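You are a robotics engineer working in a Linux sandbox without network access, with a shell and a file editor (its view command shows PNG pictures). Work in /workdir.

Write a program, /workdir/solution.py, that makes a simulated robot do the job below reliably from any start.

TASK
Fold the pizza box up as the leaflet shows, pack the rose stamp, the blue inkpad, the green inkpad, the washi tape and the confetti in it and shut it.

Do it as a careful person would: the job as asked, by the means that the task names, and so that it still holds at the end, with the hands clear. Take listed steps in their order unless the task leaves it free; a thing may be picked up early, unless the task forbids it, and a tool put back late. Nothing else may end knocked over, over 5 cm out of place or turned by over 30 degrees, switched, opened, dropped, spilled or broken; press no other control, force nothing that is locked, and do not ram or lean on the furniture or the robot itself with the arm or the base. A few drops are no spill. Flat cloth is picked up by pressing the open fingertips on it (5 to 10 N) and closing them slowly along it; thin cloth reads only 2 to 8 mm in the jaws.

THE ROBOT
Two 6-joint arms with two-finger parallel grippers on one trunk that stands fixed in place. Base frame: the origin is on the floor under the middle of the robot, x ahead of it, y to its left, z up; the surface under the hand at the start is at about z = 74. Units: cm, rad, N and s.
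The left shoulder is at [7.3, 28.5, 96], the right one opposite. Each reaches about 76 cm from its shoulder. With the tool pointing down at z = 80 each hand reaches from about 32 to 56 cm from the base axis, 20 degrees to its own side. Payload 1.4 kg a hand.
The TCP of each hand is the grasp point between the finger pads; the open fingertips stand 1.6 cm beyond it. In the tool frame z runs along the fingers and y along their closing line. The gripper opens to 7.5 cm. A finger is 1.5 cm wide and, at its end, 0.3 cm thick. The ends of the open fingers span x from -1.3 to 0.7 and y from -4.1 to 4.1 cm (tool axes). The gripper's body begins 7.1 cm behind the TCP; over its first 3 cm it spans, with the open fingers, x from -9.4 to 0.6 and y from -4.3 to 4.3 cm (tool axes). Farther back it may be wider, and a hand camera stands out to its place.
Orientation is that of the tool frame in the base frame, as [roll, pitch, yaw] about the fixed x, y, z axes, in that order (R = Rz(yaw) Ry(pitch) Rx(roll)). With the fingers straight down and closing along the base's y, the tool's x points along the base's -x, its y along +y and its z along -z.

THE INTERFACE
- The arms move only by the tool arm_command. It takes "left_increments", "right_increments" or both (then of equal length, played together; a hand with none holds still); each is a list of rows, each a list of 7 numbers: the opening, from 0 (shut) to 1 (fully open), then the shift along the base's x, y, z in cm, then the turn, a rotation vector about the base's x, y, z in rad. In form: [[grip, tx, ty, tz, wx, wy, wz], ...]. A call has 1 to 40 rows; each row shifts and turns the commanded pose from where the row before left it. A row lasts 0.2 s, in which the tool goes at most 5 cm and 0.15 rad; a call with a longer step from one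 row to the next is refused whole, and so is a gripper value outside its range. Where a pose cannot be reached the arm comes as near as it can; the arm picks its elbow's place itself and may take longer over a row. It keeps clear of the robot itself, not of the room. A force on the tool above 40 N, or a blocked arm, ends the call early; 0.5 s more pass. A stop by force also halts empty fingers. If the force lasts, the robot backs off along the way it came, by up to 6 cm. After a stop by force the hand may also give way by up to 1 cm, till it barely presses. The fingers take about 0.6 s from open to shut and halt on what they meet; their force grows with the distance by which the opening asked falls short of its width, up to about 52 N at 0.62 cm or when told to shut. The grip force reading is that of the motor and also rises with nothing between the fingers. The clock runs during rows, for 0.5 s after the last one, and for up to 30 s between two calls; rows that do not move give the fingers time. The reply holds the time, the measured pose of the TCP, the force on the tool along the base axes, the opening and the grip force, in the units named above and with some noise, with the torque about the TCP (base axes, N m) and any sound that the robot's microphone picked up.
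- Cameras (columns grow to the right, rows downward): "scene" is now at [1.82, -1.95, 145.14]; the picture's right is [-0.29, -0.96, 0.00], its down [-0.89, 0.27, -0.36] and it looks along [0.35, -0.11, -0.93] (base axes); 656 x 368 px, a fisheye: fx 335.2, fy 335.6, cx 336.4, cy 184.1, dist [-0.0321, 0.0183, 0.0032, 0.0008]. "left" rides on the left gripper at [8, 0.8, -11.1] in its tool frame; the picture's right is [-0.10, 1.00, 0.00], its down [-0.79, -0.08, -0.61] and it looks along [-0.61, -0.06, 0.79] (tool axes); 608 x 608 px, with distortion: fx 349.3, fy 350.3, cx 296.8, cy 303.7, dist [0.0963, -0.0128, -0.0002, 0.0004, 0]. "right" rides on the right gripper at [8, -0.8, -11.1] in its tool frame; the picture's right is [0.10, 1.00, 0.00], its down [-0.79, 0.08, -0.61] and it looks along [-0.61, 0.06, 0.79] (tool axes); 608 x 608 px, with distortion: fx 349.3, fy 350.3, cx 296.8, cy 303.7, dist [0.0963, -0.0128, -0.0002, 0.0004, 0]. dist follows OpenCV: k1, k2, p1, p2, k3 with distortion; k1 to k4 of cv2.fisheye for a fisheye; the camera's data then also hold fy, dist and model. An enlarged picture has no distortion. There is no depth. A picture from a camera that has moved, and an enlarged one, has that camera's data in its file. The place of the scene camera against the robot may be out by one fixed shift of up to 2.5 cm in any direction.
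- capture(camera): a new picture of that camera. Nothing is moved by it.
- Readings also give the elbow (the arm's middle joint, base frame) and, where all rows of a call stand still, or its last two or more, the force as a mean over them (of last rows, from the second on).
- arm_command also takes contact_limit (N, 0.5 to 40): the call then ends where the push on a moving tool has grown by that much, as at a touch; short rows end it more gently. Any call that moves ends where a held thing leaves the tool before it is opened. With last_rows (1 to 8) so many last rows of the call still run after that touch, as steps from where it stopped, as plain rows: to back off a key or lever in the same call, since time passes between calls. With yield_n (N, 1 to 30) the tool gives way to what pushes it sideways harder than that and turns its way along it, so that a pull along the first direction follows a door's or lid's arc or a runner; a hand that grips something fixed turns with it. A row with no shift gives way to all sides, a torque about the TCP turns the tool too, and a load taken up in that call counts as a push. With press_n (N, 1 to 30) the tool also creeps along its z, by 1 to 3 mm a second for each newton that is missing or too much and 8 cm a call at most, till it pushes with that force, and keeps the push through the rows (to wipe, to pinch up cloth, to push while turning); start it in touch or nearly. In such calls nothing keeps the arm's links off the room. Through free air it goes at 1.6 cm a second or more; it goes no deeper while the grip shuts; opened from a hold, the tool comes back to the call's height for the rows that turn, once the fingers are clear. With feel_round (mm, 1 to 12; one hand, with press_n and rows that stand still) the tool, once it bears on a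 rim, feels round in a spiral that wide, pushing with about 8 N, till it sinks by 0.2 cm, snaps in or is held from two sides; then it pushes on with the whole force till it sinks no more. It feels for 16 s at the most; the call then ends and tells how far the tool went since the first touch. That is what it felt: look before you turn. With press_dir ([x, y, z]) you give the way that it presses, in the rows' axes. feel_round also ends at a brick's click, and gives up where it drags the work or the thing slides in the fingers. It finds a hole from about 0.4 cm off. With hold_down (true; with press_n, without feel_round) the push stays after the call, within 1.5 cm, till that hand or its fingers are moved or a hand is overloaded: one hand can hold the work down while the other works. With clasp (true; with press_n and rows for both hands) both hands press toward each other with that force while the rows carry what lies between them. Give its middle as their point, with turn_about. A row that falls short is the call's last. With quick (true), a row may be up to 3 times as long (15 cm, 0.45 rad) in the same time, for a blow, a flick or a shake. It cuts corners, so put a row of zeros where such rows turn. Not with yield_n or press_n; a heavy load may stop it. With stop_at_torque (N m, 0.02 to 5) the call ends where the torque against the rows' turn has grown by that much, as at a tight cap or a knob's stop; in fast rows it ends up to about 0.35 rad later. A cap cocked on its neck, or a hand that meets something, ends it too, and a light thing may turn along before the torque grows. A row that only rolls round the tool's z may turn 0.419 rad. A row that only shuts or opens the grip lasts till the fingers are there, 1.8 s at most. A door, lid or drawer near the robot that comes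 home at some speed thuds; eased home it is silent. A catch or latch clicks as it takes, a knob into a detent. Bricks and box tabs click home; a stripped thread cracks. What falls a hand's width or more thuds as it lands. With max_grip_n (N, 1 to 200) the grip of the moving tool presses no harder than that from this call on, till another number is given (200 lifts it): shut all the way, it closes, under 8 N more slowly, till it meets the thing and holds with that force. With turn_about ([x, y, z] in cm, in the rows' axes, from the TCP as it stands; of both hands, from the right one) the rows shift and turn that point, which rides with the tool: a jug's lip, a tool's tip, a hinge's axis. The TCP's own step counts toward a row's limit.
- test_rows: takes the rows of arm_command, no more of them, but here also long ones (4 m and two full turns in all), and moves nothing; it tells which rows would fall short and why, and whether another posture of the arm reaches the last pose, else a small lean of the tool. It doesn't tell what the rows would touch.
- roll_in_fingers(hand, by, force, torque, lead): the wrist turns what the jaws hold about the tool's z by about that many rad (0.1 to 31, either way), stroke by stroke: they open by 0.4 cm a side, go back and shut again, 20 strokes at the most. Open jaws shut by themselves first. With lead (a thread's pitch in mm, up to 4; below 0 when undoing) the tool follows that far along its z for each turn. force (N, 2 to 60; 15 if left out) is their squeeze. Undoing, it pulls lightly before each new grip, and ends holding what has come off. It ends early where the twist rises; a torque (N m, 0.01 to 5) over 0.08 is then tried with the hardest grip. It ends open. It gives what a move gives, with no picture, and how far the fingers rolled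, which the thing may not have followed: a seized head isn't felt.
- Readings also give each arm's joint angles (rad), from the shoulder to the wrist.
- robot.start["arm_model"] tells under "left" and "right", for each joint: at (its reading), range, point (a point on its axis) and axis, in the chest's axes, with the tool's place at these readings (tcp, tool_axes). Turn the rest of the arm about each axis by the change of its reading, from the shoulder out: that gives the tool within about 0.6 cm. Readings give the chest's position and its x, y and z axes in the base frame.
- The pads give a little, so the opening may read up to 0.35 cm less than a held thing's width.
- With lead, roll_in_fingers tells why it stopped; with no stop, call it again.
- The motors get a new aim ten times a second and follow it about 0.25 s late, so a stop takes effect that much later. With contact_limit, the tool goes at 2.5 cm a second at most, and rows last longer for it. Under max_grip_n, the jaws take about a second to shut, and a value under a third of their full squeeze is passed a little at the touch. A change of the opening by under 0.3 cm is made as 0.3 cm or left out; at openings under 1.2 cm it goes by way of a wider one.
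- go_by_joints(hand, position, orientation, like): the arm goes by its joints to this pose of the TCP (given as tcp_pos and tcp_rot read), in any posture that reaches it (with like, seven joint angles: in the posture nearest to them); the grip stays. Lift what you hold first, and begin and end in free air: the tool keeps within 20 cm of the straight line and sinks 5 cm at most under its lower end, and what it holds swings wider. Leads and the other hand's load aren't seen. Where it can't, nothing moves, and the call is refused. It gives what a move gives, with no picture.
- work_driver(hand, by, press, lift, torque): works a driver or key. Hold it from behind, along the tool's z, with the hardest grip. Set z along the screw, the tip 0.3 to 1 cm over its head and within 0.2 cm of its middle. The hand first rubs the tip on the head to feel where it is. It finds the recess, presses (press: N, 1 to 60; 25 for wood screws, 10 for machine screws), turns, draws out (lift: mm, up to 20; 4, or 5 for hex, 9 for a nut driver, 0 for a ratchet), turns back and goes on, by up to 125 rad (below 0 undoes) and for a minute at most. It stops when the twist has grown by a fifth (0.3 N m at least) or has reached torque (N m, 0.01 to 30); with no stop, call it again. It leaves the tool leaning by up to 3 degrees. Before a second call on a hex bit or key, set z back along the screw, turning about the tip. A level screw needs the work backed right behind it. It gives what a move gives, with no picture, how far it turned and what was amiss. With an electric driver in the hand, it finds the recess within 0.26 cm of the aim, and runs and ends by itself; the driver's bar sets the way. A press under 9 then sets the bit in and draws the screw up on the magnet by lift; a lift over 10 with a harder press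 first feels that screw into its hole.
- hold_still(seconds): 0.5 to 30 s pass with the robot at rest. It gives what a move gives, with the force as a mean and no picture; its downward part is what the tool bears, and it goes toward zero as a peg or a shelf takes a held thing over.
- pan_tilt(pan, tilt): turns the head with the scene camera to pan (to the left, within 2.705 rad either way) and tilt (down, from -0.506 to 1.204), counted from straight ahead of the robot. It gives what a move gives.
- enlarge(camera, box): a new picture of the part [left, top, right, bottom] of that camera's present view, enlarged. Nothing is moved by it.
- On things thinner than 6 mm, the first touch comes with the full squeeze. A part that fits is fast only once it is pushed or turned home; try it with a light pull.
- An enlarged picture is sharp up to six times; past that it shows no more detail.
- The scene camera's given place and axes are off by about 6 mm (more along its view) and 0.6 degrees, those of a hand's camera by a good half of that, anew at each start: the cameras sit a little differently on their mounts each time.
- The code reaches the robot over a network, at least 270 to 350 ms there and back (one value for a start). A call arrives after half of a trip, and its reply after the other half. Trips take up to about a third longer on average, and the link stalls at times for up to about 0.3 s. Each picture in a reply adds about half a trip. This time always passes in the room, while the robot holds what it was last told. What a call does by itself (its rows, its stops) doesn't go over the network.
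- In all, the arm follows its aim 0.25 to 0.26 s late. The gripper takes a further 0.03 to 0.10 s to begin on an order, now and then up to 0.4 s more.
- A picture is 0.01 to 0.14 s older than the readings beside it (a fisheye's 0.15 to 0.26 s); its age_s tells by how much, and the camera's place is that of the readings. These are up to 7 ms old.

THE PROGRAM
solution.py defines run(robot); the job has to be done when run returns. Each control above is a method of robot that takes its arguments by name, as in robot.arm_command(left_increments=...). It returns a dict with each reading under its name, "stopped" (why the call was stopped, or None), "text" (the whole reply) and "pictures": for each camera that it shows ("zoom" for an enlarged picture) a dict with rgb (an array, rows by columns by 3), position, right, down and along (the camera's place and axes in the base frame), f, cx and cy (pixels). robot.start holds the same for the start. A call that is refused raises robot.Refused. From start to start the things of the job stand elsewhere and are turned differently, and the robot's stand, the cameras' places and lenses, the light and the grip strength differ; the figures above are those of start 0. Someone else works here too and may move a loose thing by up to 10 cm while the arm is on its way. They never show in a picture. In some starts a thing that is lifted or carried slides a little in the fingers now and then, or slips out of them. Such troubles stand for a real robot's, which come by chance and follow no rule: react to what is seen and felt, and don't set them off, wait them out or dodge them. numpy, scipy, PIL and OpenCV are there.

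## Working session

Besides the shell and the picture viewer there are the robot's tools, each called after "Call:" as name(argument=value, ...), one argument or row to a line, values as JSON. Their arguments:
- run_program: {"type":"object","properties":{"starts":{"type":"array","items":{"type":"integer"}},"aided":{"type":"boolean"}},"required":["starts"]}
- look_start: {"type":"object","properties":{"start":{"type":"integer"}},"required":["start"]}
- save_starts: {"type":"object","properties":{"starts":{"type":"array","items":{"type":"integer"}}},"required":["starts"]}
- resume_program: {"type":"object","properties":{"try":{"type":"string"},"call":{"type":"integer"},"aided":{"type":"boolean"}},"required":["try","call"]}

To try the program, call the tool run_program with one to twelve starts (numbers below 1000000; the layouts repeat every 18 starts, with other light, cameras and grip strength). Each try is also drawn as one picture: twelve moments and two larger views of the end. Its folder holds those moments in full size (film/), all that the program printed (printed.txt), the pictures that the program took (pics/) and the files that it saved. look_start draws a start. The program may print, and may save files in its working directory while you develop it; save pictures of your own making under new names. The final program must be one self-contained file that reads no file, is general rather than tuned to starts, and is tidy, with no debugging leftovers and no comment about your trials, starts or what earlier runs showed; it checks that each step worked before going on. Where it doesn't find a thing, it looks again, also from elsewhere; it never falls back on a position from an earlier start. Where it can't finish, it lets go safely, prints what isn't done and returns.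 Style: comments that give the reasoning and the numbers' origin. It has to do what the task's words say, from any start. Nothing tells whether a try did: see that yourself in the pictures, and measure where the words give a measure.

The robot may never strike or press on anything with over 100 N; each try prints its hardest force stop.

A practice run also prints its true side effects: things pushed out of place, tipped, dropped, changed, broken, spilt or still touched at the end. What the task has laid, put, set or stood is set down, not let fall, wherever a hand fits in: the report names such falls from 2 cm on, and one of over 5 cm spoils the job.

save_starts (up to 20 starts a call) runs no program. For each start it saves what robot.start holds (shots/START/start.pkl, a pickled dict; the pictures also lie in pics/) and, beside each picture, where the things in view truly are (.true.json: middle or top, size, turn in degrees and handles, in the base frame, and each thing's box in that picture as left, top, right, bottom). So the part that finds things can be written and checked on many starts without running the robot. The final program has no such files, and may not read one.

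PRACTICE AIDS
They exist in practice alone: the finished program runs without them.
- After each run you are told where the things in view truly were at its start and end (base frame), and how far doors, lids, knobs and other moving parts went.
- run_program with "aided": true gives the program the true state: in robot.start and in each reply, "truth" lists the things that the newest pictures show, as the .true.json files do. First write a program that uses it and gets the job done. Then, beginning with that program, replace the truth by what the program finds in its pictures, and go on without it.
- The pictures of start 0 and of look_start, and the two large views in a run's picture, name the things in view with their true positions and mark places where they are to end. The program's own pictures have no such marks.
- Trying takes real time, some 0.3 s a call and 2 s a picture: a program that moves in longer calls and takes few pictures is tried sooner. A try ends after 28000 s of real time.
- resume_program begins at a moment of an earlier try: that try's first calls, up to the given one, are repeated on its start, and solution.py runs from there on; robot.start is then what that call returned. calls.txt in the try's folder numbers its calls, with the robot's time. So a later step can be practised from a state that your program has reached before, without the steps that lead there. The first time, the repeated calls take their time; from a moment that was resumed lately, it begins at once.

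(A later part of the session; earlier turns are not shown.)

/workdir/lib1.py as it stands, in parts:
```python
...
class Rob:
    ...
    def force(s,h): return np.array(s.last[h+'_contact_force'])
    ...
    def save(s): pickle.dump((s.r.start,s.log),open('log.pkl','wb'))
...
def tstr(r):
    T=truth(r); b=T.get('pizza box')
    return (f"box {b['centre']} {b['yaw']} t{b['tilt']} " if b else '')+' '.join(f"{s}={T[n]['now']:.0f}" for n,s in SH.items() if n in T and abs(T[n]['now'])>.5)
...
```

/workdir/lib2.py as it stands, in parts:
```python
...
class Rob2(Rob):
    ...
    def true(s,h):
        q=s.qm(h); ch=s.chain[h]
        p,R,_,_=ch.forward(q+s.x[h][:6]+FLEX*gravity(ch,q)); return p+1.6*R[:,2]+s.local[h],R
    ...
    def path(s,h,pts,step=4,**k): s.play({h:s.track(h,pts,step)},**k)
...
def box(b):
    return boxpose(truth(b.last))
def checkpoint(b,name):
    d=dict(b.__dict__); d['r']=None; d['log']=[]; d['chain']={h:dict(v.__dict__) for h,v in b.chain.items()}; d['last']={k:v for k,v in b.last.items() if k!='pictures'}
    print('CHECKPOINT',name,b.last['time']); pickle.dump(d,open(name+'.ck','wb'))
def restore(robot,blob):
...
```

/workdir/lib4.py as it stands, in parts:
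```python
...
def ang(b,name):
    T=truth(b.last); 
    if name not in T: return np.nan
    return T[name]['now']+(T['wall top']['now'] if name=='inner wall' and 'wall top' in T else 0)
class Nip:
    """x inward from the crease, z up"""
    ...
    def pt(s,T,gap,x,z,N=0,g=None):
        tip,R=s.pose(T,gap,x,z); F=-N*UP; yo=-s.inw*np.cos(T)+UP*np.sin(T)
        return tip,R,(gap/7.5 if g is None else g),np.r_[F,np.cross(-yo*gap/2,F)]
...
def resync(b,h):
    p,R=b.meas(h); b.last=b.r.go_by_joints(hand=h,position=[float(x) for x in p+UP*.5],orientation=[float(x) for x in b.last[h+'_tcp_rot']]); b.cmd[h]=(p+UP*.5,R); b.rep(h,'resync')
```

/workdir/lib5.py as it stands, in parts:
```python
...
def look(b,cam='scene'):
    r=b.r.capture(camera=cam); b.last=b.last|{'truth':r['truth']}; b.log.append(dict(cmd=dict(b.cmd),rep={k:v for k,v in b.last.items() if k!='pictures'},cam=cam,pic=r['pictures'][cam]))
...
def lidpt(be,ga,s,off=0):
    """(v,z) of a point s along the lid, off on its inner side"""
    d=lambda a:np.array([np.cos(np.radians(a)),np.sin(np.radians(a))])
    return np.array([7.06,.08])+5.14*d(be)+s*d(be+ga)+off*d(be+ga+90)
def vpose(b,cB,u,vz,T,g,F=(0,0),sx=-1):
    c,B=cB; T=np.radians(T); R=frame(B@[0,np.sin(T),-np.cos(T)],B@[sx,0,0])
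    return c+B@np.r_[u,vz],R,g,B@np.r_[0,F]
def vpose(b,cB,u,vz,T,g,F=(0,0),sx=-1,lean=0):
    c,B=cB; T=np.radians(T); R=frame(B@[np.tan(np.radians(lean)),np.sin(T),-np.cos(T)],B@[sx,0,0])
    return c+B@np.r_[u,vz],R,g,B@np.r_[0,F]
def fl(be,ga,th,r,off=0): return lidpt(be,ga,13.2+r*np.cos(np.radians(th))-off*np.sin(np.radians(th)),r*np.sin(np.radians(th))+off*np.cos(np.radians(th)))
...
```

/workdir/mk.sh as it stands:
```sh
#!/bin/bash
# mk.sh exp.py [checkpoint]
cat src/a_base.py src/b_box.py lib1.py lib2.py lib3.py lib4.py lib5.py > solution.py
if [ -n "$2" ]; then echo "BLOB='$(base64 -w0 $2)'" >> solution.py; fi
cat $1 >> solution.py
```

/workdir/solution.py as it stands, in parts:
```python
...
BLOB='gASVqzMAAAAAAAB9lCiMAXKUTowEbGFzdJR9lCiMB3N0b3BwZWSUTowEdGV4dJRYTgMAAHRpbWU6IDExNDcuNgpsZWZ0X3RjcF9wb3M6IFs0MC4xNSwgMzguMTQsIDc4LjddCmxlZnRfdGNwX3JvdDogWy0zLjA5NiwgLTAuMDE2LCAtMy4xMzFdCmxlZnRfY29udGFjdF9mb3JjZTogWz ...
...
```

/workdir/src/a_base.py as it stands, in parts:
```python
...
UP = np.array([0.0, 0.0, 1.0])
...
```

```bash
cd /workdir; grep -n " 116[0-9]\." runs/048_start16/calls.txt; cat > e28.py <<'E'
def run(robot):
    b=restore(robot,BLOB); resync(b,'left'); b.cmd['right']=CK['right'] if 0 else b.cmd['right']; look(b); cB=box(b); h='left'
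    def say(t):
        look(b,'right'); tip=(b.true(h)[0]-cB[0])@cB[1]; print(t,tip[1:],b.force(h)[1:],((b.true('right')[0]-cB[0])@cB[1])[1:],b.force('right')[1:],tstr(b.last).replace('LFE=90 ','').replace('FW=90 WT=84 IW=95','')[4:])
    V=lambda vz,T,g,F=(0,0),u=-.3,lean=30:vpose(b,cB,u,vz,T,g,F,lean=lean)
    def U(p,T,gap=7.4,F=(0,0)): return V(p+gap/2*np.array([np.cos(np.radians(T)),np.sin(np.radians(T))]),T,gap/7.5,F,lean=15)
    def K(ga,s=6.4,F=(0,0),off=-.3):
        p=lidpt(90,ga,s,off); d=np.array([7.1,3.9])-p
        return U(p,np.degrees(np.arctan2(d[1],d[0])),min(7.4,np.hypot(*d)),F)
    n=Nip(b,'right','front wall',side=1); r=np.radians
    b.path(h,[V(lidpt(45,5,13.2)+[2,11],10,1),V(lidpt(45,5,13.2)+[9,4],-30,1),U(lidpt(45,5,13.2)+[4,-4],-58),U(lidpt(45,5,7.5,-1.5),-62)]); say('behind')
    for be,ga,T in [(60,6,-60),(80,8,-55),(90,15,-52),(90,33,-50)]:
        b.path(h,[U(lidpt(be,ga,6.6,-.3),T)],step=2); say(f'{be} {ga}')
    b.path(h,[K(50)],step=1); say('50')
    checkpoint(b,'half')
    if ang(b,'lid')<40: return
    G=lambda vz,T=-48,F=(0,0):(lambda p:(p[0],p[1],0,F[0]*n.inw+F[1]*UP))(n.pt(r(T),0,vz[0]+7.06,vz[1]))
    b.path('right',[n.pt(r(-40),2.2,1.1,7),n.pt(r(-45),2.2,-4,7.5),G([-12,13]),G([-10,16.5]),G(fl(90,50,50,3.2,-1.5))],hold=1); say('above')
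    for ga,th,F in [(52,55,0),(55,70,.7),(59,85,1.4),(64,98,2),(70,103,2.2)]:
        b.path('right',[G(fl(90,ga,th,3.2,-.3),F=(F,0))],hold=1); say(f'g {ga} {th}')
    checkpoint(b,'in')
    if ang(b,'lid flap')<90: return
    b.path(h,[K(70),K(77,F=(0,-1))],step=1); say('77')
    b.path('right',[G([-9,7.5]),G([-12,12])],step=2); say('g3')
    for ga in (83,89):
        b.path(h,[K(ga,F=(0,-3))],step=1); say(f'{ga}')
    b.path(h,[K(90,F=(0,-10),off=0)],hold=2); say('press')
    p=K(90)
    for z in (1.5,3,6):
        b.path(h,[(p[0]+[0,.7,z],)+p[1:]],step=1);say('free')
    b.path(h,[(p[0]+[0,12,16],)+p[1:]]); say('free')
    b.last=robot.hold_still(seconds=20); look(b); say('wait')
    checkpoint(b,'shut'); b.save()
E
./mk.sh e28.py runs/047_start16/pinched.ck
```

```text
504:504 1162.6 s arm_command
505:505 1164.1 s arm_command
506:506 1165.4 s arm_command
507:507 1165.8 s capture
508:508 1169.1 s arm_command
509:509 1169.5 s capture
```

```bash
cd /workdir; ls; cat e28.py; cat mk.sh
```

```text
an1.py
an2.py
an3.py
an4.py
an5.py
an6.py
an7.py
an8.py
e1.py
e10.py
e11.py
e12.py
e13.py
e14.py
e15.py
e16.py
e17.py
e18.py
e19.py
e2.py
e20.py
e21.py
e22.py
e23.py
e24.py
e25.py
e26.py
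e27.py
e28.py
e3.py
e4.py
e5.py
e6.py
e7.py
e8.py
e9.py
geo0.py
lastrun.sh
lib0.py
lib1.py
lib2.py
lib3.py
lib4.py
lib5.py
mk.sh
mont.py
pics
runs
shots
solution.py
src
start0
w
def run(robot):
    b=restore(robot,BLOB); resync(b,'left'); b.cmd['right']=CK['right'] if 0 else b.cmd['right']; look(b); cB=box(b); h='left'
    def say(t):
        look(b,'right'); tip=(b.true(h)[0]-cB[0])@cB[1]; print(t,tip[1:],b.force(h)[1:],((b.true('right')[0]-cB[0])@cB[1])[1:],b.force('right')[1:],tstr(b.last).replace('LFE=90 ','').replace('FW=90 WT=84 IW=95','')[4:])
    V=lambda vz,T,g,F=(0,0),u=-.3,lean=30:vpose(b,cB,u,vz,T,g,F,lean=lean)
    def U(p,T,gap=7.4,F=(0,0)): return V(p+gap/2*np.array([np.cos(np.radians(T)),np.sin(np.radians(T))]),T,gap/7.5,F,lean=15)
    def K(ga,s=6.4,F=(0,0),off=-.3):
        p=lidpt(90,ga,s,off); d=np.array([7.1,3.9])-p
        return U(p,np.degrees(np.arctan2(d[1],d[0])),min(7.4,np.hypot(*d)),F)
    n=Nip(b,'right','front wall',side=1); r=np.radians
    b.path(h,[V(lidpt(45,5,13.2)+[2,11],10,1),V(lidpt(45,5,13.2)+[9,4],-30,1),U(lidpt(45,5,13.2)+[4,-4],-58),U(lidpt(45,5,7.5,-1.5),-62)]); say('behind')
    for be,ga,T in [(60,6,-60),(80,8,-55),(90,15,-52),(90,33,-50)]:
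        b.path(h,[U(lidpt(be,ga,6.6,-.3),T)],step=2); say(f'{be} {ga}')
    b.path(h,[K(50)],step=1); say('50')
    checkpoint(b,'half')
    if ang(b,'lid')<40: return
    G=lambda vz,T=-48,F=(0,0):(lambda p:(p[0],p[1],0,F[0]*n.inw+F[1]*UP))(n.pt(r(T),0,vz[0]+7.06,vz[1]))
    b.path('right',[n.pt(r(-40),2.2,1.1,7),n.pt(r(-45),2.2,-4,7.5),G([-12,13]),G([-10,16.5]),G(fl(90,50,50,3.2,-1.5))],hold=1); say('above')
    for ga,th,F in [(52,55,0),(55,70,.7),(59,85,1.4),(64,98,2),(70,103,2.2)]:
        b.path('right',[G(fl(90,ga,th,3.2,-.3),F=(F,0))],hold=1); say(f'g {ga} {th}')
    checkpoint(b,'in')
    if ang(b,'lid flap')<90: return
    b.path(h,[K(70),K(77,F=(0,-1))],step=1); say('77')
    b.path('right',[G([-9,7.5]),G([-12,12])],step=2); say('g3')
    for ga in (83,89):
        b.path(h,[K(ga,F=(0,-3))],step=1); say(f'{ga}')
    b.path(h,[K(90,F=(0,-10),off=0)],hold=2); say('press')
    p=K(90)
    for z in (1.5,3,6):
        b.path(h,[(p[0]+[0,.7,z],)+p[1:]],step=1);say('free')
    b.path(h,[(p[0]+[0,12,16],)+p[1:]]); say('free')
    b.last=robot.hold_still(seconds=20); look(b); say('wait')
    checkpoint(b,'shut'); b.save()
#!/bin/bash
# mk.sh exp.py [checkpoint]
cat src/a_base.py src/b_box.py lib1.py lib2.py lib3.py lib4.py lib5.py > solution.py
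if [ -n "$2" ]; then echo "BLOB='$(base64 -w0 $2)'" >> solution.py; fi
cat $1 >> solution.py
```

Call:
resume_program(
  try="048_start16",
  call=507,
  aided=true,
)

```text
start 16: the program ran to its end; ended at 1236 s after 47 calls; force stops 0; side effects: none; picture: runs/049_start16/film.png
truly, at the start (base frame, cm): pizza box middle [42.8, 14.5, 74.1], turned 0.0 degrees; rose stamp middle [49.5, -10.6, 75.4], turned -85.0 degrees; blue inkpad middle [56.7, -10.4, 75.3], turned -94.0 degrees; green inkpad middle [56.7, -17.6, 75.3], turned -86.0 degrees; washi tape middle [49.5, -17.7, 75.3], turned -90.0 degrees; confetti middle [42.3, -14.0, 75.4], turned -90.0 degrees; pizza box left front ear middle [32.2, 4.8, 74.1], turned to -0.0 degrees (shut 90.0, open 0.0); pizza box left side middle [32.1, 14.5, 74.1], turned to -0.0 degrees (shut 90.0, open 0.0); pizza box front wall middle [42.8, 4.8, 74.1], turned to -0.0 degrees (shut 90.0, open 0.0); pizza box wall top middle [42.8, 2.0, 74.1], turned to -0.0 degrees (shut 90.0, open 0.0); pizza box inner wall middle [42.8, -0.8, 74.1], turned to -0.0 degrees (shut 90.0, open 0.0); pizza box left back ear middle [32.2, 24.1, 74.1], turned to 0.0 degrees (shut 90.0, open 0.0); pizza box back wall middle [42.8, 24.1, 74.1], turned to -0.0 degrees (shut 90.0, open 0.0); pizza box right front ear middle [53.5, 4.8, 74.1], turned to -0.0 degrees (shut 90.0, open 0.0); pizza box right side middle [53.6, 14.5, 74.1], turned to -0.0 degrees (shut 90.0, open 0.0); pizza box left lid wing middle [33.2, 33.7, 74.1], turned to 0.0 degrees (shut 90.0, open 0.0)
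truly, at the end (base frame, cm): pizza box middle [39.7, 1.2, 74.1], turned 0.0 degrees; rose stamp middle [49.5, -10.6, 75.4], turned -85.0 degrees; pizza box inside top [39.7, 1.3, 74.2], turned 0.0 degrees; blue inkpad middle [56.7, -10.4, 75.3], turned -94.0 degrees; green inkpad middle [56.7, -17.6, 75.3], turned -86.0 degrees; washi tape middle [49.5, -17.7, 75.3], turned -90.0 degrees; confetti middle [42.3, -14.0, 75.4], turned -90.0 degrees; pizza box wall top middle [39.7, -5.6, 79.3], turned to 83.8 degrees (shut 90.0, open 0.0); pizza box inner wall middle [39.7, -5.3, 76.8], turned to 95.4 degrees (shut 90.0, open 0.0); pizza box front wall middle [39.7, -5.9, 76.7], turned to 89.5 degrees (shut 90.0, open 0.0); pizza box left front ear middle [34.5, -5.6, 76.7], turned to 89.6 degrees (shut 90.0, open 0.0); pizza box left side middle [31.5, 1.2, 76.7], turned to 88.9 degrees (shut 90.0, open 0.0); pizza box right side middle [47.8, 1.2, 76.7], turned to 89.6 degrees (shut 90.0, open 0.0); pizza box left back ear middle [34.3, 8.0, 76.7], turned to 88.6 degrees (shut 90.0, open 0.0); pizza box lid flap middle [39.7, 17.7, 91.3], turned to 47.7 degrees (shut 90.0, open 0.0); pizza box right back ear middle [45.0, 8.1, 76.7], turned to 88.1 degrees (shut 90.0, open 0.0)
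truly, parts that move: pizza box left front ear turns from 90 (shut) to 0 (open) degrees: -0 at the start, -0 to 90.6 on the way, 89.6 at the end; pizza box left side turns from 90 (shut) to 0 (open) degrees: -0 at the start, -0 to 89 on the way, 88.9 at the end; pizza box front wall turns from 90 (shut) to 0 (open) degrees: -0 at the start, -0 to 90.5 on the way, 89.5 at the end; pizza box wall top turns from 90 (shut) to 0 (open) degrees: -0 at the start, -0 to 83.8 on the way, 83.8 at the end; pizza box inner wall turns from 90 (shut) to 0 (open) degrees: -0 at the start, -0 to 95.6 on the way, 95.4 at the end; pizza box left back ear turns from 90 (shut) to 0 (open) degrees: 0 at the start, 0 to 90.1 on the way, 88.6 at the end; pizza box back wall turns from 90 (shut) to 0 (open) degrees: -0 at the start, -0 to 90.5 on the way, 57.9 at the end; pizza box right front ear turns from 90 (shut) to 0 (open) degrees: -0 at the start, -0 to -0 on the way, -0 at the end
W=61 LID=2 FL=48 LW=84 RW=93
80 8 [10.76  8.47] [ 2.2 -0.5] [-7.46  4.44] [-1.5  5.2] [40.3, 13.1, 74.2] -1.0 t0 LBE=89 RBE=89  BW=80 LID=4 LW=84 RW=93
90 15 [8.17 8.65] [ 5.  -2.7] [-7.46  4.44] [-0.5  5.3] [40.3, 13.1, 74.2] -1.0 t0 LBE=90 RBE=90  BW=90 LID=9 LW=84 RW=93
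90 33 [6.46 8.05] [3.4 0.3] [-7.47  4.43] [-1.4  6.1] [40.3, 13.1, 74.3] -1.0 t1 LS=89 LBE=90 RBE=90  BW=90 LID=26 LW=84 RW=93
50 [5.09 7.15] [1.5 2. ] [-7.48  4.43] [-0.6  6. ] [40.3, 13.1, 74.3] -1.0 t1 LBE=90 RBE=90  BW=90 LID=40 FL=48 LW=84 RW=93
CHECKPOINT half 1181.0
above [5.06 7.16] [1.3 1.5] [-7.84 12.19] [-0.8  0.2] [39.7, 4.5, 74.1] -1.0 t0 LBE=89 RBE=88  BW=57 LID=20 FL=48 LW=84 RW=93
g 52 55 [5.05 7.15] [0.8 0.9] [-7.84 10.3 ] [0.5 1. ] [39.7, 4.4, 74.1] -1.0 t0 LS=89 LBE=89  BW=57 LID=20 FL=48 LW=84 RW=93
g 55 70 [5.04 7.14] [0.4 1.3] [-7.59  9.02] [-0.8 -0.4] [39.7, 4.3, 74.1] -1.0 t0 LS=89 LBE=89  BW=57 LID=20 FL=48 LW=84 RW=93
g 59 85 [5.03 7.13] [0.9 1.5] [-7.09  7.63] [-0.2  0.5] [39.7, 4.3, 74.1] -1.0 t0 LS=89 RS=90 LBE=89  BW=56 LID=20 LW=84 RW=93
g 64 98 [4.97 7.14] [0.4 0.6] [-6.63  6.35] [1.1 0.4] [39.7, 4.1, 74.1] -1.0 t0 LS=89 RS=90 LBE=89 RBE=88  BW=56 LID=19 RW=93
g 70 103 [4.97 7.13] [0.7 1.4] [-6.57  4.89] [0.9 0.6] [39.7, 4.1, 74.1] -1.0 t0 LS=89 RS=90 LBE=89 RBE=88  BW=56 LID=19 RW=93
CHECKPOINT in 1193.7
77 [4.27 4.81] [ 1.1 -1.8] [-6.53  4.88] [-0.6  0.7] [39.8, 1.9, 74.1] 1.0 t0 LS=89 RS=90 LBE=89 RBE=88  BW=53 LID=19 RW=93
g3 [4.27 4.81] [-0.1 -0.7] [-13.13   9.21] [ 1.5 -2.6] [39.8, 1.8, 74.1] 1.0 t0 LS=89  BW=53 LID=19 LW=84 RW=93
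83 [4.53 4.31] [2.4 2. ] [-13.12   9.16] [ 0.1 -0.9] [39.8, 1.4, 74.1] 0.0 t0 LS=89 LBE=89  BW=53 LID=19 LW=84
89 [4.47 4.08] [0.3 0.2] [-13.12   9.17] [ 0.2 -0.9] [39.7, 1.3, 74.1] -1.0 t0 LS=89 LBE=89  BW=55 LID=19 LW=84
press [5.4  2.25] [0.8 0.5] [-13.13   9.17] [ 1.4 -1.2] [39.7, 1.3, 74.1] -1.0 t0 LS=89 LBE=89  BW=53 LID=19 LW=84
free [4.65 5.9 ] [ 0.6 -1.2] [-13.13   9.18] [0.2 0. ] [39.8, 1.3, 74.1] -1.0 t0 LS=89  BW=57 LID=19 LW=84 RW=93
free [4.6  7.34] [ 0.  -1.2] [-13.13   9.18] [ 0.1 -0.8] [39.8, 1.3, 74.1] -1.0 t0 LS=89  BW=58 LID=19 LW=84 RW=93
free [ 4.63 10.37] [ 0.7 -0.9] [-13.13   9.18] [ 0.1 -0.6] [39.7, 1.2, 74.1] 0.0 t0 LS=89  LID=20 FL=48 LW=84 RW=93
free [16.   20.34] [-0.3  0. ] [-13.14   9.19] [-0.4 -0.4] [39.7, 1.2, 74.1] 0.0 t0 LS=89 RS=90 LBE=89 RBE=88  FL=48
wait [16.01 20.37] [-0.6 -0.4] [-13.16   9.23] [0.8 0.7] [39.7, 1.2, 74.1] 0.0 t0 LS=89 RS=90 LBE=89 RBE=88  FL=48
CHECKPOINT shut 1234.5
```

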